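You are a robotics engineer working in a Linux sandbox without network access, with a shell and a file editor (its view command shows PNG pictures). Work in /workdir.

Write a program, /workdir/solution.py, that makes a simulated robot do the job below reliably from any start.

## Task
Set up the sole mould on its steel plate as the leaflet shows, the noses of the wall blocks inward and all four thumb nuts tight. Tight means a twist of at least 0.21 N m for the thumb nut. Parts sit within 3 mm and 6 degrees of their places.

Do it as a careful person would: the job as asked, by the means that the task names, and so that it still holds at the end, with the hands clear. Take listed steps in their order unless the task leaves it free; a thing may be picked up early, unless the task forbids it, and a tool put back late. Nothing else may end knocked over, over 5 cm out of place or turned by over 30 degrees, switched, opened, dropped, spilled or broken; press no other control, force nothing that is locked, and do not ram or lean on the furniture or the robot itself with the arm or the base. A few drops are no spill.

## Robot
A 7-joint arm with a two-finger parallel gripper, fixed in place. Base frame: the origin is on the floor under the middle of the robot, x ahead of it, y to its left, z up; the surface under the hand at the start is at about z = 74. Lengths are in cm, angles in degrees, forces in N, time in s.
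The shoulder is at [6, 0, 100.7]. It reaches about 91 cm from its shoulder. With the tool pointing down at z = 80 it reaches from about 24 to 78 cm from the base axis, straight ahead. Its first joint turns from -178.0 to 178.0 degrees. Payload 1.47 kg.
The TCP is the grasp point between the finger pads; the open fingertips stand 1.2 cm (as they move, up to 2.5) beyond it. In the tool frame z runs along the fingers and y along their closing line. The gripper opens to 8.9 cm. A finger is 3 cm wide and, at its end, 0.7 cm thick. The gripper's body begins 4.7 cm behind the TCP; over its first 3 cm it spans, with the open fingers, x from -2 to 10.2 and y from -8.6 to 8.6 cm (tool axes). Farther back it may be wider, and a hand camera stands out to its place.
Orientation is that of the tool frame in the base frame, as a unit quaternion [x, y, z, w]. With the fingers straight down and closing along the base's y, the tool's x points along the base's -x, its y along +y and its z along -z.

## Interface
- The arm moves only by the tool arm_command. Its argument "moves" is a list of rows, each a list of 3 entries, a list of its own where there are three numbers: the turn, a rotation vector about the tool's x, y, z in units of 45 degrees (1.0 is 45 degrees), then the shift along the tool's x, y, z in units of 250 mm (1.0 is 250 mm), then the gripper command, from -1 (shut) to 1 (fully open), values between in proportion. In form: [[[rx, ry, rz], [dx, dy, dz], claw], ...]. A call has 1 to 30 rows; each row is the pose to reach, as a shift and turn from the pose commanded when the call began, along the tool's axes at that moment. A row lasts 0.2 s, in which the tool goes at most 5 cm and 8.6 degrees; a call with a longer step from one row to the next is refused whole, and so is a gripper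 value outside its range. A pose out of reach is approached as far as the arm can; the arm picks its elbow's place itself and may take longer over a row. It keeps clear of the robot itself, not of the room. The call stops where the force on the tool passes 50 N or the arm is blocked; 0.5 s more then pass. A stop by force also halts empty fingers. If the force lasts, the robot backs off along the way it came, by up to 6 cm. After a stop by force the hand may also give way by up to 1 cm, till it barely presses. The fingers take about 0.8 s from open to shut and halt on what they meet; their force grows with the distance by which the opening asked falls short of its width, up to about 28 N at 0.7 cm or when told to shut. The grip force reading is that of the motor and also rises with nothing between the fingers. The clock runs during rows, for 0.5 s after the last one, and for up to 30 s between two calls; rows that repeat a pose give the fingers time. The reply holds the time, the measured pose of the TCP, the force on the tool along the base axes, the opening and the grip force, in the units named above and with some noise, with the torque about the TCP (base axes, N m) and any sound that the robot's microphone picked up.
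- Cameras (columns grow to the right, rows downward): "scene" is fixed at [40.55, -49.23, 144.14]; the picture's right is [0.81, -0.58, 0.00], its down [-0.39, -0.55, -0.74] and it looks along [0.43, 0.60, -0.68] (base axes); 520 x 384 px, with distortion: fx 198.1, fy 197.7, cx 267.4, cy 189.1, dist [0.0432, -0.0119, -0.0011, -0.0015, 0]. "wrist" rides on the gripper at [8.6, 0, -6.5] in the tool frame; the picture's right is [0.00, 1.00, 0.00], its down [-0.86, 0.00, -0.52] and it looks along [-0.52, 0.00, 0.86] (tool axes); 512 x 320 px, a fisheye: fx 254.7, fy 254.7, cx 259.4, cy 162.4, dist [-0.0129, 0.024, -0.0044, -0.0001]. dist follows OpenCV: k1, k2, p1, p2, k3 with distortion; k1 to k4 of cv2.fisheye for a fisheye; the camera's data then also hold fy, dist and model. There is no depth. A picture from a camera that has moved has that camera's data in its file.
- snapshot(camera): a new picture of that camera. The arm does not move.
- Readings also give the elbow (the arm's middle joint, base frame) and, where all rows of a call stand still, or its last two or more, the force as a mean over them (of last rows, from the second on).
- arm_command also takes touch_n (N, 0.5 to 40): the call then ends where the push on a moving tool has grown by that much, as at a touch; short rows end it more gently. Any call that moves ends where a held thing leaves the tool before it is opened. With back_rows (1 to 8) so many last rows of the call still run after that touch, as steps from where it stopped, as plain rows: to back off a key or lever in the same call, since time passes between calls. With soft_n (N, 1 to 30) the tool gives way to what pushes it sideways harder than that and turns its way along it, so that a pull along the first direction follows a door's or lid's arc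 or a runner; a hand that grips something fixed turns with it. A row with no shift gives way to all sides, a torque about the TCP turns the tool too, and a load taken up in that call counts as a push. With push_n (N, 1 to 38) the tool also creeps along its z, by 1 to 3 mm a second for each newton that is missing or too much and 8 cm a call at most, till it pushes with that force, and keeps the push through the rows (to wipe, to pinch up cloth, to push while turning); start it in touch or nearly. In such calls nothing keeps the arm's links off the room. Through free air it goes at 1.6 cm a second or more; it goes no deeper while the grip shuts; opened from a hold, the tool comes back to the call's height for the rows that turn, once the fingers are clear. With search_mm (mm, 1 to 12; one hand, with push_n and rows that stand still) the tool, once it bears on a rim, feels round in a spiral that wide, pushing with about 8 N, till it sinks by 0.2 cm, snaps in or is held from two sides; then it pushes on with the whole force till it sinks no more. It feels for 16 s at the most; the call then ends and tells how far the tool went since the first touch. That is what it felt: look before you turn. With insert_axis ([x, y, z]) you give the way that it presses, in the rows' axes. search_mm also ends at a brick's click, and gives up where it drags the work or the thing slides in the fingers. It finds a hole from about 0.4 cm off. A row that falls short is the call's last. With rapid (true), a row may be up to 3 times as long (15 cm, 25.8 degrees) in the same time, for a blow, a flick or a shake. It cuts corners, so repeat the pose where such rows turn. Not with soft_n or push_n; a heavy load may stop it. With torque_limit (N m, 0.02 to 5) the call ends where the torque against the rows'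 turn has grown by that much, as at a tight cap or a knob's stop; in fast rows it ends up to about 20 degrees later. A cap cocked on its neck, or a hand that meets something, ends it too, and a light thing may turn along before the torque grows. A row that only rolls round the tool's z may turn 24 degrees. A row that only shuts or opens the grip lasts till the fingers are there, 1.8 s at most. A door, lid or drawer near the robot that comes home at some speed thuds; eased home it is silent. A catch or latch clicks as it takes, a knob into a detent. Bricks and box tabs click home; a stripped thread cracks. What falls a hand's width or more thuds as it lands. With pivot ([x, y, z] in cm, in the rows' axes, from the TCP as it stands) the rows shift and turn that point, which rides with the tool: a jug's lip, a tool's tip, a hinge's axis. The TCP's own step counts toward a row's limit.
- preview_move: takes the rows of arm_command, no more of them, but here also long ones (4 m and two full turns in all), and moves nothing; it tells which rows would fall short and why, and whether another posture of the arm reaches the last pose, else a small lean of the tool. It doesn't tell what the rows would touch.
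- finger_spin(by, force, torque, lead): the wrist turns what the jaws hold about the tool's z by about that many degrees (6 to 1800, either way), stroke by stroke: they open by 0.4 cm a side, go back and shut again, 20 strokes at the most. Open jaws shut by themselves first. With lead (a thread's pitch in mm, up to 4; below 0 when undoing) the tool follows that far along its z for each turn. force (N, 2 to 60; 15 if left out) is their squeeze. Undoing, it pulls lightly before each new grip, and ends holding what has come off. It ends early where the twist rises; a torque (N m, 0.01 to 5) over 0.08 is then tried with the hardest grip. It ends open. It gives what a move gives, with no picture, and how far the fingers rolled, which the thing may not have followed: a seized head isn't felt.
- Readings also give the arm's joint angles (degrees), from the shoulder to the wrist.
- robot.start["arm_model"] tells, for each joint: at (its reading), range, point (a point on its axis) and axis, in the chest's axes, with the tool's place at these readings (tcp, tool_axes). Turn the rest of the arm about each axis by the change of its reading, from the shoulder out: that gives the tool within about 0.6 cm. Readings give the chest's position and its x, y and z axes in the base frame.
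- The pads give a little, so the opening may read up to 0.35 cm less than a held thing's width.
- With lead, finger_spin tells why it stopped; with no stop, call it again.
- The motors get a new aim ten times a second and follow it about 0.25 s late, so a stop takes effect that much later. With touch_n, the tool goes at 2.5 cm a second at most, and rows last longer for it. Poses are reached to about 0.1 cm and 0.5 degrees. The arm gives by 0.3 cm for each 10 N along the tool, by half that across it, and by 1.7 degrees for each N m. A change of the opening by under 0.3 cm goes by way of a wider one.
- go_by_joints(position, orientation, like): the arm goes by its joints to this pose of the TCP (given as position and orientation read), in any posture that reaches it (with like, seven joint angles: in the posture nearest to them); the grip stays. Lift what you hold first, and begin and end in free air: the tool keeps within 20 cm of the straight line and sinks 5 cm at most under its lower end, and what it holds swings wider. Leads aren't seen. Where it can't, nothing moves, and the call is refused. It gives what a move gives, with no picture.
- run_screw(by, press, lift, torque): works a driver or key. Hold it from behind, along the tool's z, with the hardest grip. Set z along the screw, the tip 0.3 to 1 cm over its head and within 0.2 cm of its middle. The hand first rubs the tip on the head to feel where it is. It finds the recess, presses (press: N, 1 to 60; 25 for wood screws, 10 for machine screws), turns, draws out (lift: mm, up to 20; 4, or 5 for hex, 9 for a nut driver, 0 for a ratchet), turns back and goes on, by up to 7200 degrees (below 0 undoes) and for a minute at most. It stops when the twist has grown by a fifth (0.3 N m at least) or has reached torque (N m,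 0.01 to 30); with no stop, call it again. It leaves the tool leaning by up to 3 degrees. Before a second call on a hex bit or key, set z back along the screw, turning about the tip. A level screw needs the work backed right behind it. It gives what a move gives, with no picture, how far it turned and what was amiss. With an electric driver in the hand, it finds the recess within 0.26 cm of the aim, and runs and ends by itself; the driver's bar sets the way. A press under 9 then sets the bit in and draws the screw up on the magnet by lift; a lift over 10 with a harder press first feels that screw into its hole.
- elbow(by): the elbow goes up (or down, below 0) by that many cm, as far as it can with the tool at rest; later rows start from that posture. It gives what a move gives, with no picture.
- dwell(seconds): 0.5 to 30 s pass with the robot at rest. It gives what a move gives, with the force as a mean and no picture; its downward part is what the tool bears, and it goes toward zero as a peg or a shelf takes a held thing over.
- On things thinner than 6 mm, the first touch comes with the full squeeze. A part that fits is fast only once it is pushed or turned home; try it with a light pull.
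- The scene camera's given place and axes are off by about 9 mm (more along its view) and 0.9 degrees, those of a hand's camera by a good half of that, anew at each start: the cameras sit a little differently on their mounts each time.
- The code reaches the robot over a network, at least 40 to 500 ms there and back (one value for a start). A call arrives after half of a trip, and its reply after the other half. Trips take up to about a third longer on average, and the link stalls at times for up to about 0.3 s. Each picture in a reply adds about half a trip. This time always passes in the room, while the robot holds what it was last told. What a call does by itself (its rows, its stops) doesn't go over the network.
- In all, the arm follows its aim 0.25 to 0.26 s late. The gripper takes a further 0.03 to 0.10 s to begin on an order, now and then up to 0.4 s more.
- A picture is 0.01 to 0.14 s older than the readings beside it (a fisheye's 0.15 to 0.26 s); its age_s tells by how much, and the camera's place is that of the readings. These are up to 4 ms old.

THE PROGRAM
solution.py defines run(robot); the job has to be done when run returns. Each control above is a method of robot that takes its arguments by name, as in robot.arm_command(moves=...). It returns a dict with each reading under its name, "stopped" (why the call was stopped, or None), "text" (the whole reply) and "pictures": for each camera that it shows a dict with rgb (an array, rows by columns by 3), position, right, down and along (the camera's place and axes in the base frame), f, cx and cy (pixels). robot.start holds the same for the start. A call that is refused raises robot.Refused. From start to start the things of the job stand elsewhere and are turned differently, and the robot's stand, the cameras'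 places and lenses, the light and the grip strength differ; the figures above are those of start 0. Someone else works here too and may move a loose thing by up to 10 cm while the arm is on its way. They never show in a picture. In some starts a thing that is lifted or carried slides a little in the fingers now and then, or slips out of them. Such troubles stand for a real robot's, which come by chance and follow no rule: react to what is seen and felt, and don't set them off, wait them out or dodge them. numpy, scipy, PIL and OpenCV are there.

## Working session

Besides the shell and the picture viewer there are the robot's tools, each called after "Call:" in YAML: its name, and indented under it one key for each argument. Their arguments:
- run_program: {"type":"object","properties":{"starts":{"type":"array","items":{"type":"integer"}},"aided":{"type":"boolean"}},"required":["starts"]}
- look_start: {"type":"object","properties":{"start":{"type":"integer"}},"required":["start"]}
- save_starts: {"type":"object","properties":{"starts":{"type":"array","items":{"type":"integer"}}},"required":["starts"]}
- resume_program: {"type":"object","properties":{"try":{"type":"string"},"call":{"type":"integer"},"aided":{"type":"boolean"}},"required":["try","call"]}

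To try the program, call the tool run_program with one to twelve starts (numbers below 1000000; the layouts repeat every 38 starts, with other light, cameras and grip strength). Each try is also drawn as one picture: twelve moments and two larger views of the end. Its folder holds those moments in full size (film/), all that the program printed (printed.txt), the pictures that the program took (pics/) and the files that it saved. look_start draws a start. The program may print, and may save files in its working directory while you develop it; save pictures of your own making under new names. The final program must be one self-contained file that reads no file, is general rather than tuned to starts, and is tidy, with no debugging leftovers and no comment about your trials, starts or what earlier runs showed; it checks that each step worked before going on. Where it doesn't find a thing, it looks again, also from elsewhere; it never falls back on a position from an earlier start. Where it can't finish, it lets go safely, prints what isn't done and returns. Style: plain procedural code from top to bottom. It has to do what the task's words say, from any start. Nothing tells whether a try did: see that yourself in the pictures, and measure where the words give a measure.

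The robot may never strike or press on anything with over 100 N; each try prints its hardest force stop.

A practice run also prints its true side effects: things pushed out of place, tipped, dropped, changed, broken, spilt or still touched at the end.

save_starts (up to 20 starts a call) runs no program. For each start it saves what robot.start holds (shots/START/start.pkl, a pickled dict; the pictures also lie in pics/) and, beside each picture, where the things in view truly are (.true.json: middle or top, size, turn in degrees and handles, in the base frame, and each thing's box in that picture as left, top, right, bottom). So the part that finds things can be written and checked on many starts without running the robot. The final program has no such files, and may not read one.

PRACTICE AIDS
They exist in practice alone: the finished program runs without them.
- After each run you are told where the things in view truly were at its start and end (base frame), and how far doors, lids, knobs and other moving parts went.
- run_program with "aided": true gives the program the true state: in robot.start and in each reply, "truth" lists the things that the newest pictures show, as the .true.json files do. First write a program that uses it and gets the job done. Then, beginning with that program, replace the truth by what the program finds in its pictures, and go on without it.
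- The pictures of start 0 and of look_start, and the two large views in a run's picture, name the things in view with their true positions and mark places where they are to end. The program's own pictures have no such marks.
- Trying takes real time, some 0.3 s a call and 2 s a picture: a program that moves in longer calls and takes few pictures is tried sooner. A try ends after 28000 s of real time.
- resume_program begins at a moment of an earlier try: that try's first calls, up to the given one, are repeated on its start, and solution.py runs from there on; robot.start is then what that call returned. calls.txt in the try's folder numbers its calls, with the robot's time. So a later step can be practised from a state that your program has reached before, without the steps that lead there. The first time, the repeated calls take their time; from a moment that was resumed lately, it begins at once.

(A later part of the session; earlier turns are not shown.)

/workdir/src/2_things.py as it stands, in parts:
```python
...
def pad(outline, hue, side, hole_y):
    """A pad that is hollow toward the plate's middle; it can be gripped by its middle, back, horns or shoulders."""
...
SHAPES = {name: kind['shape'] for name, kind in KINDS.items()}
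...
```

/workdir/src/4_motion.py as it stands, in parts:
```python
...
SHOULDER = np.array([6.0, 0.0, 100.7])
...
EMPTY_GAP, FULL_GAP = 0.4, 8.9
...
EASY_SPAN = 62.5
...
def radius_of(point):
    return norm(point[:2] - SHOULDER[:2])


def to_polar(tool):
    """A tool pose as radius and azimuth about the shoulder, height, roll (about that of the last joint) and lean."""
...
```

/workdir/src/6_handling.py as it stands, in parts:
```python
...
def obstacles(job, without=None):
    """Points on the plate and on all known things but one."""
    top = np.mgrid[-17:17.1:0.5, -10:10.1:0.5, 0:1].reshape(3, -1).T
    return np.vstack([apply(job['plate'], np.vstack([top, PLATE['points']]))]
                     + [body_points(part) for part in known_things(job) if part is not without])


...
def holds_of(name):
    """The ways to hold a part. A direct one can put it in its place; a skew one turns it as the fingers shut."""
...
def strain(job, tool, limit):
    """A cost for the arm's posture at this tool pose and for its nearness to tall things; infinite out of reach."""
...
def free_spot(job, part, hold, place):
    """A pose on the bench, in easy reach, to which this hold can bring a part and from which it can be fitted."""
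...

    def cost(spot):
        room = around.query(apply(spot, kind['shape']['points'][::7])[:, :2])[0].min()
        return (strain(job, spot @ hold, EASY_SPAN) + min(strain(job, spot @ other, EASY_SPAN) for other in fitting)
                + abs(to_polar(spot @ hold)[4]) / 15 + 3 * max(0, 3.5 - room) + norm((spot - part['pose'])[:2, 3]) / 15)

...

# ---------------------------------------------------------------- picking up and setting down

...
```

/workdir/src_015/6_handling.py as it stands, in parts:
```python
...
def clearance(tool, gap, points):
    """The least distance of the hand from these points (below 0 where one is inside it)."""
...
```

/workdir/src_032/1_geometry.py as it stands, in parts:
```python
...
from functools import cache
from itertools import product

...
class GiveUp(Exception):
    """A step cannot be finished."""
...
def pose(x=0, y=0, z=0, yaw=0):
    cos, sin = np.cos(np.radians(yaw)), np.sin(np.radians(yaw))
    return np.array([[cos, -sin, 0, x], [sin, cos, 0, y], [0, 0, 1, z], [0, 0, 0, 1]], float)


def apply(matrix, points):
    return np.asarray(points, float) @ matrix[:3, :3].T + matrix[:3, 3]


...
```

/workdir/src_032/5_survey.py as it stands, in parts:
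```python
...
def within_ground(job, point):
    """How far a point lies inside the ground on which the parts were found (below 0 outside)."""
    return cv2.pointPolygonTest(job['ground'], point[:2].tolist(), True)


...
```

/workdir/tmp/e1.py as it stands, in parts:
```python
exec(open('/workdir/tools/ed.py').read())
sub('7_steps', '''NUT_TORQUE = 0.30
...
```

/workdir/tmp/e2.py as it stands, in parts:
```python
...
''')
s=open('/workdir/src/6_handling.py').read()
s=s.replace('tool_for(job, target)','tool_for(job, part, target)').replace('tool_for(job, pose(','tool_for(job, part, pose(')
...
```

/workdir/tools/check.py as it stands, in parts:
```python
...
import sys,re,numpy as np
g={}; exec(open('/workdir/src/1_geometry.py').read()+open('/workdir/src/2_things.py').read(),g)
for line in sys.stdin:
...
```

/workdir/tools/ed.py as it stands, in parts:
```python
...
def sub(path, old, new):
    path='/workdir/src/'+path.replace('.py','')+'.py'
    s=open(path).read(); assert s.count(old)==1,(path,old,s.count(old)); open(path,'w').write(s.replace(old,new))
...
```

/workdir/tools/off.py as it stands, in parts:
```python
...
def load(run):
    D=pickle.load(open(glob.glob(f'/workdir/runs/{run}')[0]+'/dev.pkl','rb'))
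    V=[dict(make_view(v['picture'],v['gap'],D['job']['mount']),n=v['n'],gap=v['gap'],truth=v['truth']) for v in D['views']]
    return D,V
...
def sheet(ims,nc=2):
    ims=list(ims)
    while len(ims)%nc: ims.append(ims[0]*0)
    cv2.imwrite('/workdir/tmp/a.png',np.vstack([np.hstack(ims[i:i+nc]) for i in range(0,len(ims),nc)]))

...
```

```bash
cd /workdir && sed -n 1,200p runs/037_start28/log.txt | cut -c1-190 | grep -v "measure\|FIND\|at grasp" | head -90
```

```text
PLATE [ 50.2  -6.3  75.4  -0.   -0.  -92. ] 0.5716218
   untwine [ 27. -30.  28. 150.  28.  28. -20.] [ 54. -30.   0. 150.   0.  24.   0.] [ 53. -27.   1. 152.   0.  24.   0.] 22
   untwine [ 17.  -8. -24. 134.  -8.  23.   6.] [ -7.  -8.   0. 134.   0.  22.   0.] [ -6.  -8.  -0. 134.  -0.  22.  -0.] 31
   untwine [-39. -18. -23. 143. -16.  24.  12.] [-62. -18.   0. 143.   0.  23.  -0.] [-60. -17.  -1. 143.  -1.  23.   0.] 40
PLATE [ 50.34  -5.97  75.39  -0.    -0.   -92.13] 0.63175195 [np.float64(0.81), np.float64(0.69)] [-0.18 -0.4   0.63 -0.28  0.05 -0.14]
LOOSE [('toe p', 0.83, 0.94), ('red w', 0.8, 0.97), ('sole ', 0.76, 0.96), ('blue ', 0.77, 0.94), ('blue ', 0.75, 0.96), ('heel ', 0.79, 0.88), ('slott', 0.74, 0.94), ('red w', 0.72, 0.96), 
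===== sole bed
sole bed [30.8  3.1 74. ] r 25.0 tilt 0 ((-2.7, 0, 0), 180, 0, 0, 0) 0.2 direct 41
   held [ 0.03  0.05  0.04 -0.08  0.08 -0.04] 0.85 50 5.52 5.21 TRUE [ 0.1  0.  -0.1] yaw 0 tilt 0
UPRIGHT IN HAND sole bed TRUE [ 0.1 -0.   0.1] yaw 0 tilt 0
INJECT sole bed 55 real 141
The sole bed slipped out of the fingers; looking for it.
   SLIPPED [-8.8 -4.6  5.3] 55 None
   untwine [-26. -18.  22. 146.  13.  42.  52.] [ -4. -18.   0. 146.   0.  41.  62.] [ -2. -17.  -2. 146.   1.  41.  60.] 61
   ANYHOW sole bed [ 46.5   3.3  77.3 -30.   20.  -74.4] tilt 34 0.56 0.78 15
   ANYHOW sole bed [ 46.5   3.3  77.3 -30.1  20.1 -74.4] tilt 34 0.57 0.79 7
   FOUND sole bed [46.8  3.4 77.8] tilt 34 0.79 70 TRUE [-0.   0.1  0. ] yaw -0 tilt 33
sole bed [46.5  3.3 77.3] r 40.6 tilt 34 ((-8, 0, 0), 180, 24, 0, 0) 24.5 fetch 70
   held [ 0.09  0.01 -0.01 -0.06 -0.05 -0.46] 0.8 79 5.77 5.8 TRUE [ 0.1 -0.1 -0.1] yaw 1 tilt 33
   hold 0.16 [ 0.14 -5.15] 0.69 83 5.77 TRUE [-0.4 -0.1  0.9] yaw 0 tilt 7
   set down [-0.1   0.11  2.97  0.25 -0.05  0.11] 0 [ 52.  39.  80. 132. -22.  19.] 85
sole bed [46.5 24.2 74. ] r 47.1 tilt 0 ((-2.7, 0, 0), 0, 0, 0, 0) 0.2 direct 87
   untwine [ -2.  -4.  26. 133.   4.  41.  60.] [ 24.  -4.   0. 133.   0.  41.  63.] [ 24.  -4.   0. 133.   2.  41.  62.] 97
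   ANYHOW sole bed [  46.5   24.1   77.6 -120.3  125.     5.6] tilt 7 0.53 0.85 6
   ANYHOW sole bed [  46.5   24.1   77.7 -120.4  124.9    5.7] tilt 7 0.51 0.9 20
   FOUND sole bed [46.5 24.2 77. ] tilt 7 0.9 106 TRUE [-0.   0.1 -0. ] yaw -0 tilt 8
sole bed [46.5 24.2 76.4] r 47.2 tilt 7 ((-2.7, 0, 0), 0, 0, 0, 0) 12.3 fetch 106
   held [-0.05  0.03 -0.01 -0.14 -0.28 -0.04] 0.73 115 5.52 5.21 TRUE [0.1 0.  0. ] yaw 0 tilt 8
   hold 0.71 [-0.04  0.7 ] 0.73 119 5.52 TRUE [0.  0.1 0. ] yaw 0 tilt 1
   set down [ 0.04  0.12  2.77  0.05  0.12 -0.1 ] 0 [ 49.  33.  79. -54.   0.  -0.] 121
sole bed [46.5 24.2 74. ] r 47.1 tilt 0 ((-2.7, 0, 0), 0, 0, 0, 0) 0.2 direct 123
   ANYHOW sole bed [  46.4   24.1   77.6 -120.3  125.3    6.1] tilt 7 0.52 0.86 20
   ANYHOW sole bed [ 46.4  24.2  76.4   7.2   4.2 -92.1] tilt 7 0.51 0.91 2
   FOUND sole bed [46.4 24.1 77. ] tilt 7 0.91 140 TRUE [0.  0.1 0. ] yaw 0 tilt 8
sole bed [46.4 24.2 76.4] r 47.1 tilt 7 ((-2.7, 0, 0), 0, 0, 0, 0) 12.3 fetch 140
   held [-0.09  0.03  0.04  0.1  -0.03 -0.37] 0.74 150 5.51 5.21 TRUE [-0.  0. -0.] yaw 0 tilt 7
   hold 0.68 [-0.04  0.22] 0.75 154 5.51 TRUE [ 0.   0.1 -0. ] yaw 0 tilt 1
   set down [-0.05  0.1   2.71 -0.11  0.3   0.07] 0 [ 49.  34.  79. -54.   0.  -0.] 156
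sole bed [46.5 24.2 74. ] r 47.1 tilt 0 ((-2.7, 0, 0), 0, 0, 0, 0) 0.2 direct 158
   ANYHOW sole bed [  46.5   24.2   77.6 -120.5  124.9    5.9] tilt 7 0.52 0.86 6
   ANYHOW sole bed [  46.5   24.2   77.7 -120.4  124.7    5.4] tilt 7 0.52 0.91 6
   FOUND sole bed [46.5 24.3 77. ] tilt 7 0.91 175 TRUE [-0.   0.1 -0. ] yaw -0 tilt 8
sole bed [46.5 24.3 76.4] r 47.3 tilt 7 ((-2.7, 0, 0), 0, 0, 0, 0) 12.4 fetch 175
   held [-0.09  0.03  0.02  0.23  0.26 -0.09] 0.74 185 5.51 5.21 TRUE [0.1 0.  0. ] yaw 0 tilt 7
   hold 0.75 [-0.03  0.53] 0.74 189 5.51 TRUE [0.  0.1 0. ] yaw 0 tilt 1
   set down [-0.02  0.12  2.75  0.01  0.19 -0.05] 0 [ 49.  34.  79. -54.  -0.  -0.] 191
sole bed [46.5 24.2 74. ] r 47.1 tilt 0 ((-2.7, 0, 0), 0, 0, 0, 0) 0.2 direct 193
   ANYHOW sole bed [  46.5   24.2   77.7 -120.6  124.9    6. ] tilt 7 0.53 0.89 6
   ANYHOW sole bed [  46.4   24.1   77.7 -120.6  124.8    5.7] tilt 7 0.52 0.87 13
   FOUND sole bed [46.5 24.2 77. ] tilt 7 0.87 210 TRUE [ 0.   0.1 -0. ] yaw -0 tilt 8
sole bed [46.5 24.3 76.4] r 47.2 tilt 7 ((-2.7, 0, 0), 0, 0, 0, 0) 12.3 fetch 210
   held [0.   0.05 0.03 0.35 0.2  0.22] 0.76 221 5.52 5.21 TRUE [-0.  0.  0.] yaw -0 tilt 8
   hold 0.78 [-0.02  0.59] 0.74 225 5.52 TRUE [ 0.  0. -0.] yaw 0 tilt 0
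   set down [ 0.03  0.13  2.69 -0.35  0.04  0.12] 0 [ 49.  33.  79. -55.  -0.   0.] 227
sole bed [46.5 24.2 74. ] r 47.1 tilt 0 ((-2.7, 0, 0), 0, 0, 0, 0) 0.2 direct 229
   ANYHOW sole bed [  46.5   24.1   77.7 -120.6  125.1    6. ] tilt 7 0.53 0.88 13
   ANYHOW sole bed [  46.4   24.1   77.6 -120.4  124.9    5.8] tilt 7 0.51 0.88 13
   FOUND sole bed [46.5 24.2 77. ] tilt 7 0.88 246 TRUE [0.  0.1 0. ] yaw -0 tilt 8
sole bed [46.5 24.3 76.3] r 47.2 tilt 7 ((-2.7, 0, 0), 0, 0, 0, 0) 12.3 fetch 246
   held [-0.06  0.03 -0.02  0.06 -0.36 -0.37] 0.78 257 5.52 5.21 TRUE [ 0. -0.  0.] yaw -0 tilt 8
   hold 0.75 [-0.04  0.68] 0.75 261 5.52 TRUE [0.  0.1 0. ] yaw 0 tilt 1
   set down [-0.05  0.12  2.72 -0.07  0.12  0.07] 0 [ 49.  34.  79. -54.   0.  -0.] 263
sole bed [46.5 24.2 74. ] r 47.1 tilt 0 ((-2.7, 0, 0), 0, 0, 0, 0) 0.2 direct 265
   ANYHOW sole bed [  46.4   24.2   77.7 -120.1  124.9    5.5] tilt 8 0.53 0.85 20
   ANYHOW sole bed [  46.3   24.2   77.6 -120.3  124.9    5.6] tilt 7 0.51 0.9 20
   FOUND sole bed [46.4 24.2 77. ] tilt 7 0.9 282 TRUE [-0.1  0.1 -0. ] yaw 0 tilt 8
sole bed [46.4 24.3 76.4] r 47.2 tilt 7 ((-2.7, 0, 0), 0, 0, 0, 0) 12.3 fetch 282
   held [ 0.02  0.04  0.02  0.09 -0.12  0.11] 0.69 291 5.54 5.21 TRUE [-0.   0.1  0. ] yaw 0 tilt 8
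   hold 0.65 [-0.05  0.65] 0.77 295 5.54 TRUE [-0. -0. -0.] yaw 0 tilt 1
   set down [ 0.01  0.09  2.78  0.32 -0.2   0.07] 0 [ 49.  34.  79. -55.  -0.  -0.] 297
sole bed [46.5 24.2 74. ] r 47.1 tilt 0 ((-2.7, 0, 0), 0, 0, 0, 0) 0.2 direct 299
   ANYHOW sole bed [  46.4   24.    77.6 -120.5  125.1    6.1] tilt 7 0.52 0.85 13
   ANYHOW sole bed [  46.4   24.    77.6 -120.3  124.9    5.5] tilt 7 0.51 0.88 13
   FOUND sole bed [46.4 24.1 77. ] tilt 7 0.88 316 TRUE [0.  0.1 0. ] yaw 0 tilt 8
sole bed [46.4 24.2 76.3] r 47.1 tilt 7 ((-2.7, 0, 0), 0, 0, 0, 0) 12.3 fetch 316
   held [-0.12  0.02  0.03  0.24 -0.14 -0.69] 0.76 326 5.53 5.21 TRUE [ 0.  0. -0.] yaw -0 tilt 8
   hold 0.73 [-0.05  0.6 ] 0.76 330 5.53 TRUE [ 0.   0.  -0.1] yaw 0 tilt 1
   set down [ 0.    0.02  2.72 -0.   -0.05 -0.18] 0 [ 49.  34.  79. -53.  -0.  -0.] 332
sole bed [46.5 24.2 74. ] r 47.1 tilt 0 ((-2.7, 0, 0), 0, 0, 0, 0) 0.2 direct 334
   ANYHOW sole bed [  46.1   24.1   77.7 -120.6  125.     6.1] tilt 7 0.53 0.87 6
   ANYHOW sole bed [ 46.1  24.3  76.3   7.2   4.3 -92. ] tilt 8 0.51 0.9 0
   FOUND sole bed [46.1 24.2 77. ] tilt 8 0.9 351 TRUE [0.  0.1 0. ] yaw 0 tilt 8
sole bed [46.1 24.3 76.3] r 46.9 tilt 8 ((-2.7, 0, 0), 0, 0, 0, 0) 12.3 fetch 351
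   held [ 0.    0.02 -0.   -0.29 -0.38 -0.13] 0.75 361 5.5 5.21 TRUE [-0.   0.1 -0. ] yaw 0 tilt 8
   hold 0.67 [-0.04  0.22] 0.77 365 5.5 TRUE [ 0.  -0.  -0.1] yaw 0 tilt 1
   set down [ 0.06  0.02 -0.02  0.2  -0.14  0.12] 0 [  55.   49.   77. -144.    0.    0.] 367
sole bed [44.6 41.8 74. ] r 56.9 tilt 0 ((-2.7, 0, 0), 180, 0, 0, 0) 0.1 direct 369
   held [ 0.09  0.04 -0.01 -0.23 -0.03  0.  ] 0.9 380 5.47 5.21 TRUE [ 0.1 -0.1 -0.1] yaw -0 tilt 0
UPRIGHT IN HAND sole bed TRUE [0.1 0.1 0.1] yaw -0 tilt 0
INJECT sole bed 384 real 1048
```

```bash
cd /workdir && cat > tools/spotmap.py <<'EOF'
exec(open('/workdir/tools/off.py').read())
def mapof(job,extra=(),sc=5):
    im=np.full((100*sc,170*sc,3),255,np.uint8)
    def px(p): return np.int32(np.c_[(85-p[:,1])*sc,(95-p[:,0])*sc])
    for q in px(obstacles(job)): cv2.circle(im,tuple(int(v) for v in q),1,(120,120,120),-1)
    for q in px(job['tall']): cv2.circle(im,tuple(int(v) for v in q),1,(0,0,200),-1)
    cv2.polylines(im,[px(job['ground'][:,0])],True,(0,160,0),1)
    for r in (30,42,67): cv2.circle(im,tuple(int(v) for v in px(SHOULDER[None])[0]),r*sc,(200,200,0),1)
    for name,P,c in extra:
        cv2.polylines(im,[px(apply(P,np.pad(SHAPES[name]['outline'],((0,0),(0,1)))))],True,c,2)
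    return im
EOF
cat > tmp/t1.py <<'EOF'
exec(open('/workdir/tools/spotmap.py').read())
ims=[]
for run in ['037_start28','037_start21','037_start26','037_start23']:
    D=pickle.load(open(f'/workdir/runs/{run}/dev.pkl','rb'))
    job=D['points'][min(D['points'])]; job['reading']=dict(finger_gap=5.5)
    name='sole bed' if any(p['name']=='sole bed' for p in job['loose']) else 'slotted cover'
    part=[p for p in job['loose'] if p['name']==name][0]
    home=part['pose']; part['pose']=job['plate']@pose(-5,-3,3)
    hold=[w for w in holds_of(name) if w['direct'] and w['lean']==0][0]['hold']
    t=time.time(); s=free_spot(job,part,hold,job['plate']); print(run,time.time()-t)
    ims.append(mapof(job,[(name,s,(255,0,0)),(name,home,(0,200,255))]))
sheet(ims)
EOF
python3 tmp/t1.py; ls runs | tail -40; du -sh runs
```

```text
037_start28 3.70015811920166
037_start21 3.5613632202148438
037_start26 3.6989400386810303
037_start23 3.994868278503418
027_start157
027_start233
027_start90
028_start33
028_start34
028_start35
028_start36
028_start37
029_start33
030_start33
030_start36
031_start12
031_start2
031_start33
032_start40
032_start45
032_start51
032_start71
032_start74
033_start20
033_start21
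033_start22
033_start23
033_start24
034_start25
034_start26
034_start27
034_start28
034_start29
035_start26
036_start21
036_start23
036_start25
036_start26
036_start28
037_start21
037_start23
037_start25
037_start26
037_start28
2.3G	runs
```

View /workdir/tmp/a.png

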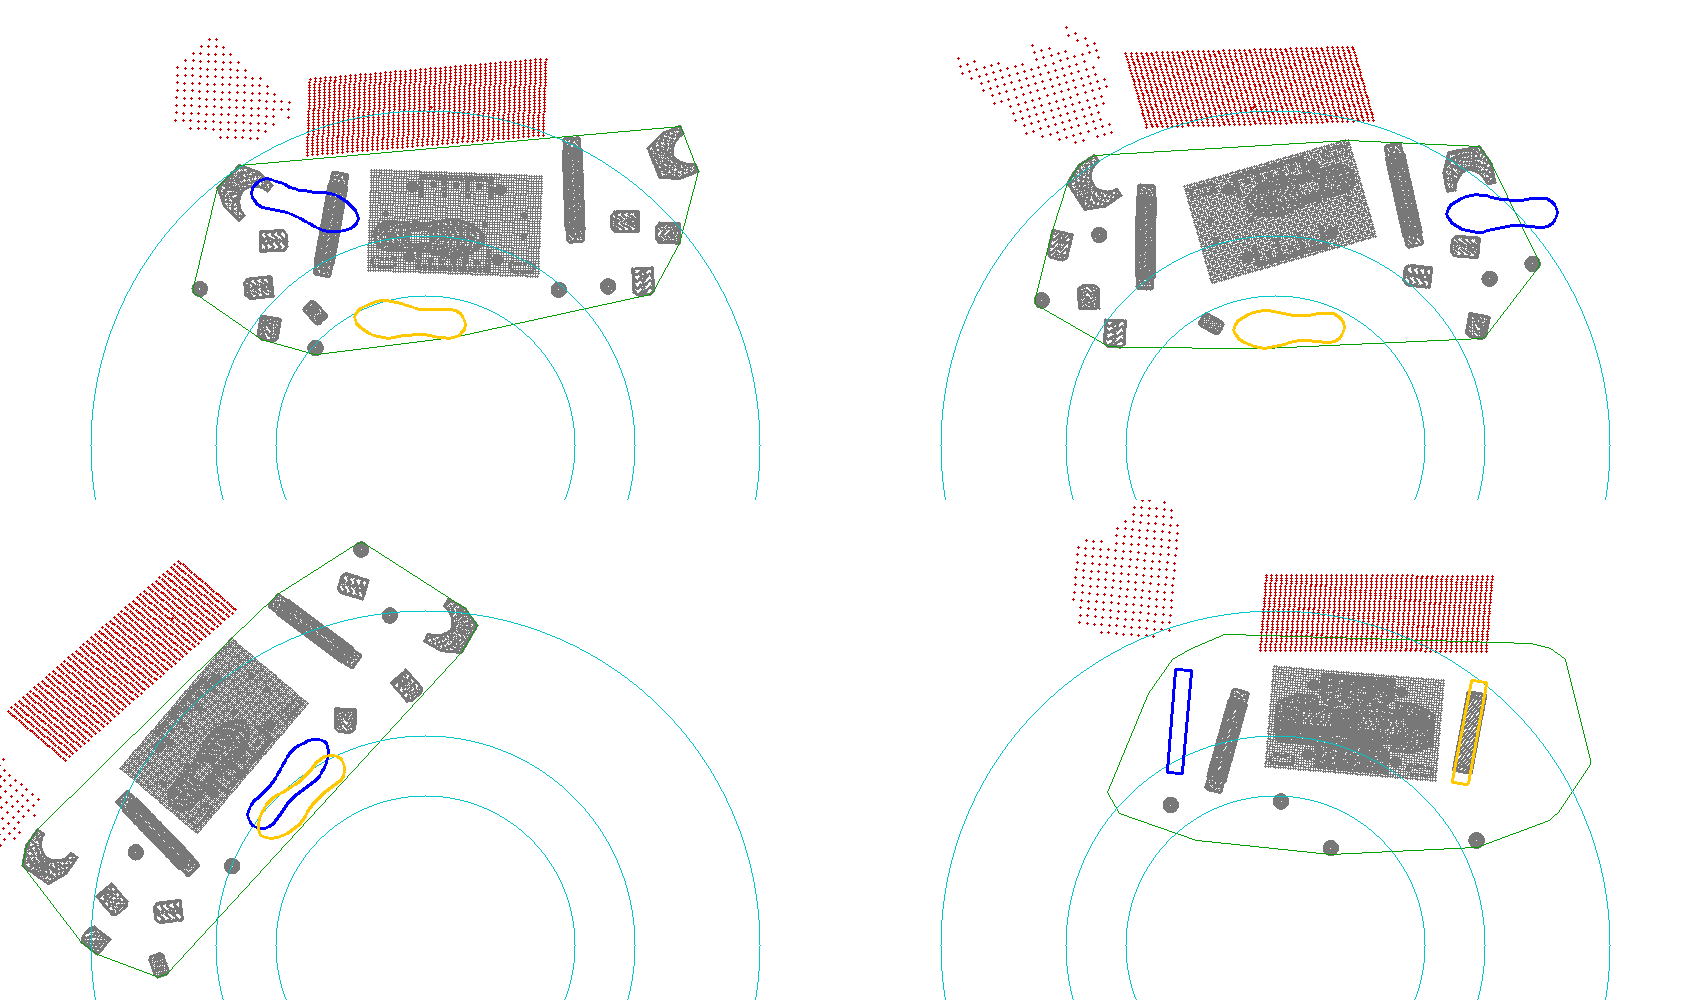

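```bash
cd /workdir && cat tools/ed.py && cat > tmp/e.py <<'EOF'
exec(open('/workdir/tools/ed.py').read())
s=open('src/6_handling.py').read()
a=s.index("    def cost(spot):\n        room = around.query"); b=s.index("# ---------------------------------------------------------------- picking up")
new='''    def drawback(spot):
        room = around.query(apply(spot, kind['shape']['body'][::7])[:, :2], distance_upper_bound=4)[0].min()
        ends = apply(spot, np.outer([1, -1], [kind['shape']['radius'], 0, 0]))
        overhang = max(0, *(-2 - within_ground(job, end) for end in ends))
        return (3 * max(0, 3.5 - room) + 30 * max(0, 1 - room) + 2 * overhang
                + np.clip(42 - radius_of(spot[:3, 3]), 0, 4) + norm((spot - part['pose'])[:2, 3]) / 15)

    def cost(spot):
        return (strain(job, spot @ hold, EASY_SPAN) + min(strain(job, spot @ other, EASY_SPAN) for other in fitting)
                + abs(to_polar(spot @ hold)[4]) / 15 + drawback(spot))

    def crowding(spot):
        near = points[around.query_ball_point(spot[:2, 3], 18)]
        return 8 * max(0, 1 - clearance(spot @ hold, min(FULL_GAP, job['reading']['finger_gap'] + 1.4), near))

    spots = [frame @ pose(x, y) for x in np.arange(-50, 50.1, 2.5) for y in np.arange(-30, 15.1, 2.5)]
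    spots = [spot for spot in spots if 22 < radius_of(spot[:3, 3]) < 67 and within_ground(job, spot[:3, 3]) > 2]
    poses = sorted((spot @ pose(yaw=yaw) for spot in spots for yaw in range(0, 360, 15)), key=drawback)
    possible = islice((spot for spot in poses if strain(job, spot @ hold, EASY_SPAN) < np.inf), 600)
    best = min(sorted(possible, key=cost)[:150], key=lambda spot: cost(spot) + crowding(spot), default=None)
    if best is None:
        raise GiveUp(f"there is no spot to set the {part['name']} down")
    return best


'''
open('src/6_handling.py','w').write(s[:a]+new+s[b:])
sub('1_geometry','from itertools import product','from itertools import islice, product')
EOF
python3 tmp/e.py && python3 tmp/t1.py; grep -v "measure\|FIND\|at grasp\|untwine" runs/037_start23/log.txt | sed -n '/=====/,$p' | cut -c1-170
```

```text
import re
def sub(path, old, new):
    path='/workdir/src/'+path.replace('.py','')+'.py'
    s=open(path).read(); assert s.count(old)==1,(path,old,s.count(old)); open(path,'w').write(s.replace(old,new))
def subfun(path, name, new):
    path='/workdir/src/'+path.replace('.py','')+'.py'
    s=open(path).read()
    m=re.search(r'^def %s\(.*?(?=^\n\n(?:def |@|# ---)|^\n\n\Z|\Z)'%name, s, re.S|re.M); assert m,name
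    open(path,'w').write(s[:m.start()]+new.lstrip('\n')+s[m.end():])
037_start28 5.186354398727417
037_start21 5.408854246139526
037_start26 5.386184453964233
037_start23 4.89085578918457
===== slotted cover
slotted cover [ 48.5 -38.9  75. ] r 57.6 tilt 0 ((0, 0, 0), 180, 0, 0, 0) 0.1 direct 327
   held [ 0.02  0.05  0.   -0.33  0.15  0.33] 0.78 339 3.2 3.16 TRUE [ 0. -0. -0.] yaw 1 tilt 0
UPRIGHT IN HAND slotted cover TRUE [0. 0. 0.] yaw 1 tilt 0
INJECT slotted cover 343 real 505
The slotted cover slipped out of the fingers; looking for it.
   SLIPPED [ 4.  -7.   5.4] 343 None
   ANYHOW slotted cover [ 43.5 -19.3  78.2  -0.3  -0.  -76.1] tilt 0 0.71 0.87 10
   ANYHOW slotted cover [  43.5  -19.3   79.  -110.7 -141.7    0.3] tilt 0 0.73 0.9 20
   FOUND slotted cover [ 43.5 -19.3  78.6] tilt 0 0.9 357 TRUE [-0.1 -0.  -0. ] yaw -0 tilt 0
slotted cover [ 43.5 -19.3  78.2] r 42.1 tilt 0 ((0, 0, 0), 0, 0, 0, 0) 0.1 direct 357
   held [-0.01  0.04 -0.02  0.19 -0.21 -0.07] 0.88 366 3.2 3.16 TRUE [ 0.1 -0.   0. ] yaw 0 tilt 0
UPRIGHT IN HAND slotted cover TRUE [-0.1 -0.  -0. ] yaw 0 tilt 0
INJECT slotted cover 371 real 566
The slotted cover slipped out of the fingers; looking for it.
   SLIPPED [-2.7  6.3  5.4] 371 None
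   ANYHOW slotted cover [ 56.6 -13.9  79.1 118.8 133.6   1.8] tilt 2 0.75 0.88 20
   ANYHOW slotted cover [ 56.6 -13.8  78.2  -0.6  -0.9  96.8] tilt 1 0.74 0.91 0
   FOUND slotted cover [ 56.6 -13.9  78.6] tilt 1 0.91 386 TRUE [-0.  0. -0.] yaw 0 tilt 0
slotted cover [ 56.6 -13.8  78.2] r 52.5 tilt 1 ((0, 0, 0), 0, 0, 0, 0) 12.8 fetch 386
   held [ 0.09  0.04 -0.01  0.33 -0.31 -0.25] 0.88 394 3.2 3.16 TRUE [0. 0. 0.] yaw 0 tilt 0
   hold 0.77 [ 0.03 -0.12] 0.9 398 3.2 TRUE [ 0.1 -0.   0. ] yaw -0 tilt 1
   set down [-0.07 -0.01  0.04  0.42  0.05  0.1 ] 0 [53. 21. 77. 41. -1.  0.] 400
slotted cover [55.7 18.7 74. ] r 53.1 tilt 0 ((0, 0, 0), 0, 0, 0, 0) 0.1 direct 402
   held [-0.01  0.04  0.   -0.09  0.13 -0.03] 0.81 415 3.19 3.16 TRUE [ 0.1 -0.  -0. ] yaw 0 tilt 0
UPRIGHT IN HAND slotted cover TRUE [-0.1 -0.   0. ] yaw 0 tilt 0
INJECT slotted cover 419 real 667
The slotted cover slipped out of the fingers; looking for it.
   SLIPPED [ 6.5 -5.6  5.5] 419 None
   ANYHOW slotted cover [  44.8  -22.1   79.8 -110.2  -97.8   34.6] tilt 39 0.62 0.91 13
   ANYHOW slotted cover [  44.8  -22.    79.8 -109.6  -97.4   35. ] tilt 39 0.59 0.89 13
   FOUND slotted cover [ 44.5 -22.   79.5] tilt 39 0.89 434 TRUE [-0. -0.  0.] yaw -0 tilt 41
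slotted cover [ 44.3 -22.   79.2] r 44.1 tilt 39 ((0, 0, 0), 0, 18, 0, 0) 19.6 fetch 434
   held [ 0.23  0.04  0.06 -0.03  0.1  -0.07] 0.8 443 3.17 3.16 TRUE [-0.  -0.1 -0.1] yaw -0 tilt 41
   hold 0.61 [ 0.21 -0.6 ] 0.73 448 3.17 TRUE [ 0.   0.1 -0.1] yaw -0 tilt 1
   set down [-0.03  0.05  0.    0.49  0.32  0.06] 0 [ 65. -54.  77.  -4.   1. -18.] 451
slotted cover [ 44.7 -53.1  74. ] r 65.7 tilt 0 ((0, 0, 0), 0, 0, 0, 0) 0.1 direct 453
   held [ 0.12  0.03 -0.01  0.06 -0.41 -0.26] 0.83 464 3.19 3.16 TRUE [ 0.1  0.  -0. ] yaw -0 tilt 0
UPRIGHT IN HAND slotted cover TRUE [-0.1  0.   0. ] yaw -0 tilt 0
INJECT slotted cover 469 real 763
The slotted cover slipped out of the fingers; looking for it.
   SLIPPED [ 8.8 -5.4  5.4] 469 None
   ANYHOW slotted cover [  44.6  -24.4   79.8 -115.4  -91.2   31.4] tilt 38 0.62 0.9 20
   ANYHOW slotted cover [  44.6  -24.3   79.8 -114.4  -90.5   32.4] tilt 39 0.56 0.92 13
   FOUND slotted cover [ 44.3 -24.3  79.4] tilt 39 0.92 483 TRUE [-0.   0.1  0. ] yaw 0 tilt 40
slotted cover [ 44.1 -24.2  79.1] r 45.1 tilt 39 ((4, 0, 0), 0, 18, 0, 0) 22.4 fetch 483
   held [-0.03  0.03 -0.08  0.16 -0.23 -0.16] 0.79 493 3.18 3.16 TRUE [ 0.2 -0.  -0.1] yaw 1 tilt 40
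   hold 0.51 [ 0.23 -5.06] 0.81 498 3.18 TRUE [-0.  -0.   0.3] yaw -0 tilt 5
   set down [-0.18  0.13 -0.24 -0.23  0.11  0.01] 0 [ 60. -51.  77. -31.  12. -20.] 500
slotted cover [ 47.6 -48.3  74. ] r 63.7 tilt 0 ((0, 0, 0), 0, 0, 0, 0) 0.1 direct 502
   ANYHOW slotted cover [ 53.8 -53.2  73.9   0.2   0.  -15.2] tilt 0 0.71 0.88 3
   FOUND slotted cover [ 53.8 -53.2  74.3] tilt 0 0.88 522 TRUE [ 0.1 -0.   0.1] yaw 0 tilt 0
WOULD SEARCH slotted cover
WOULD SEARCH slotted cover
FAILED the slotted cover cannot be gripped where it lies 522
===== slotted cover
slotted cover [46.8  9.6 75. ] r 42.0 tilt 0 ((0, 0, 0), 180, 0, 0, 0) 0.1 direct 523
   held [-0.02  0.04  0.01 -0.14 -0.21 -0.2 ] 0.74 532 3.19 3.16 TRUE [ 0.1  0.  -0. ] yaw 0 tilt 0
UPRIGHT IN HAND slotted cover TRUE [ 0.1 -0.   0. ] yaw 0 tilt 0
INJECT slotted cover 536 real 905
The slotted cover slipped out of the fingers; looking for it.
   SLIPPED [ 2.5 -7.3  5.3] 536 None
   ANYHOW slotted cover [ 43.6 -17.2  79.  110.4 141.5   0.7] tilt 1 0.7 0.88 20
   ANYHOW slotted cover [ 43.6 -17.2  79.  110.2 141.8   0.5] tilt 0 0.72 0.9 20
   FOUND slotted cover [ 43.6 -17.2  78.6] tilt 0 0.9 551 TRUE [-0. -0.  0.] yaw -0 tilt 0
slotted cover [ 43.6 -17.2  78.2] r 41.3 tilt 0 ((0, 0, 0), 0, 0, 0, 0) 1.0 direct 551
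   held [ 0.07  0.03  0.01 -0.17 -0.14 -0.2 ] 0.81 559 3.21 3.16 TRUE [ 0.  -0.1 -0.1] yaw 0 tilt 0
UPRIGHT IN HAND slotted cover TRUE [-0.  -0.1  0.1] yaw 0 tilt 0
INJECT slotted cover 563 real 979
The slotted cover slipped out of the fingers; looking for it.
   SLIPPED [-2.2 -4.8  5.4] 563 None
   ANYHOW slotted cover [ 46.1 -13.1  79.1 128.5 125.6   0.1] tilt 0 0.72 0.93 13
   ANYHOW slotted cover [  46.1  -13.    79.  -128.7 -125.8    0.3] tilt 0 0.69 0.87 6
   FOUND slotted cover [ 46.1 -13.   78.6] tilt 0 0.87 577 TRUE [0. 0. 0.] yaw 0 tilt 0
slotted cover [ 46.1 -13.   78.2] r 42.2 tilt 0 ((0, 0, 0), 0, 0, 0, 0) 1.5 direct 577
   held [ 0.07  0.02  0.05 -0.21 -0.28  0.06] 0.85 586 3.2 3.16 TRUE [ 0.1 -0.1 -0. ] yaw 0 tilt 1
UPRIGHT IN HAND slotted cover TRUE [-0.1 -0.1  0. ] yaw 0 tilt 1
INJECT slotted cover 591 real 1049
The slotted cover slipped out of the fingers; looking for it.
   SLIPPED [-5.9  5.3  5.4] 591 None
   ANYHOW slotted cover [ 55.2 -10.3  78.2  -0.4   0.2 -98.9] tilt 0 0.79 0.96 10
   ANYHOW slotted cover [ 55.2 -10.3  78.2   0.3  -0.3 -98.8] tilt 0 0.7 0.92 10
   FOUND slotted cover [ 55.2 -10.3  78.6] tilt 0 0.92 605 TRUE [-0.  0.  0.] yaw -0 tilt 0
slotted cover [ 55.2 -10.3  78.2] r 50.3 tilt 0 ((0, 0, 0), 180, 6, 0, 0) 1.7 direct 605
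   held [-0.01  0.04 -0.01  0.16  0.07 -0.25] 0.92 613 3.2 3.16 TRUE [ 0. -0. -0.] yaw 0 tilt 0
UPRIGHT IN HAND slotted cover TRUE [0. 0. 0.] yaw 0 tilt 0
INJECT slotted cover 617 real 1121
The slotted cover slipped out of the fingers; looking for it.
   SLIPPED [-3.9 -4.6  5.4] 617 None
   ANYHOW slotted cover [ 46.4 -11.7  79.  121.8 131.2   1.4] tilt 1 0.64 0.89 20
   ANYHOW slotted cover [  46.4  -11.7   79.  -122.4 -131.9    0.1] tilt 0 0.64 0.86 13
   FOUND slotted cover [ 46.4 -11.7  78.6] tilt 0 0.86 632 TRUE [0. 0. 0.] yaw -0 tilt 0
slotted cover [ 46.4 -11.7  78.2] r 42.1 tilt 0 ((0, 0, 0), 0, -6, 0, 0) 2.8 direct 632
   held [-0.    0.02 -0.04 -0.24  0.07 -0.26] 0.77 639 3.21 3.16 TRUE [ 0. -0. -0.] yaw -0 tilt 1
UPRIGHT IN HAND slotted cover TRUE [-0. -0.  0.] yaw -0 tilt 1
INJECT slotted cover 643 real 1185
The slotted cover slipped out of the fingers; looking for it.
   SLIPPED [-7.9  5.6  5.3] 643 None
   ANYHOW slotted cover [ 56.5  -8.5  79.2  30.6 -32.6 -88.7] tilt 40 0.67 0.92 10
   ANYHOW slotted cover [ 56.5  -8.5  79.1  30.2 -32.  -88.9] tilt 39 0.69 0.91 10
   FOUND slotted cover [56.3 -8.5 79.4] tilt 39 0.91 657 TRUE [-0.   0.1  0. ] yaw -0 tilt 42
slotted cover [56.5 -8.5 79.1] r 51.2 tilt 39 ((4, 0, 0), 0, 36, 0, 18) 27.5 fetch 657
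   NO GRIP True 0.0 3.16
   ANYHOW slotted cover [ 56.   -8.5  78.2  -0.4  -0.  -70.9] tilt 0 0.73 0.89 10
   ANYHOW slotted cover [  56.    -8.5   79.  -104.6 -146.3    0.8] tilt 1 0.72 0.89 13
   FOUND slotted cover [56.  -8.5 78.6] tilt 1 0.89 683 TRUE [ 0.  -0.1  0. ] yaw 0 tilt 0
slotted cover [55.9 -8.5 78.2] r 50.7 tilt 1 ((4, 0, 0), 0, -6, 0, 0) 16.0 fetch 683
   held [-0.03  0.03 -0.02  0.13 -0.09 -0.06] 0.79 692 3.2 3.16 TRUE [ 0.2 -0.1 -0.1] yaw -0 tilt 0
   hold 0.67 [-0.01 -0.05] 0.73 696 3.2 TRUE [ 0.2 -0.  -0. ] yaw -0 tilt 1
   set down [-0.06 -0.07 -0.07  0.1  -0.1   0.  ] 0 [53. 16. 77. 36.  3.  5.] 698
slotted cover [60.3 13.3 74. ] r 55.9 tilt 0 ((0, 0, 0), 0, 0, 0, 0) 0.1 direct 700
   held [ 0.02  0.06  0.01  0.36  0.05 -0.08] 0.83 710 3.21 3.16 TRUE [ 0.1 -0.   0. ] yaw 0 tilt 0
UPRIGHT IN HAND slotted cover TRUE [-0.1 -0.  -0. ] yaw 0 tilt 0
INJECT slotted cover 714 real 1377
The slotted cover slipped out of the fingers; looking for it.
   SLIPPED [-7.6 -5.6  5.4] 714 None
   ANYHOW slotted cover [  46.    -7.8   79.8  -99.7 -108.6   40.1] tilt 41 0.66 0.92 13
   ANYHOW slotted cover [  46.    -7.8   79.8  -99.3 -108.    41.1] tilt 41 0.61 0.93 20
   FOUND slotted cover [45.7 -7.8 79.5] tilt 41 0.93 729 TRUE [-0.  0. -0.] yaw 0 tilt 43
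slotted cover [45.5 -7.8 79.2] r 40.2 tilt 41 ((0, 0, 0), 180, 24, 0, -18) 24.5 fetch 729
   NO GRIP True 0.01 3.16
   ANYHOW slotted cover [45.2 -7.3 79.2 36.5 20.1 55.4] tilt 40 0.62 0.91 0
   ANYHOW slotted cover [45.2 -7.2 79.2 36.4 20.  55.4] tilt 40 0.53 0.86 9
   FOUND slotted cover [45.4 -7.4 79.5] tilt 40 0.86 756 TRUE [-0.  0.  0.] yaw 0 tilt 42
slotted cover [45.2 -7.2 79.2] r 39.9 tilt 40 ((4, 0, 0), 0, -24, 0, -18) 37.2 fetch 756
   NO GRIP True 0.0 3.16
   ANYHOW slotted cover [ 40.7 -16.7  75.2  30.4 -79.  -42.8] tilt 82 0.49 0.46 19
   ANYHOW slotted cover [ 40.3 -16.   74.4  55.6  48.7  74.4] tilt 68 0.48 0.43 15
WOULD SEARCH slotted cover
WOULD SEARCH slotted cover
FAILED no slotted cover was found 785
end
```

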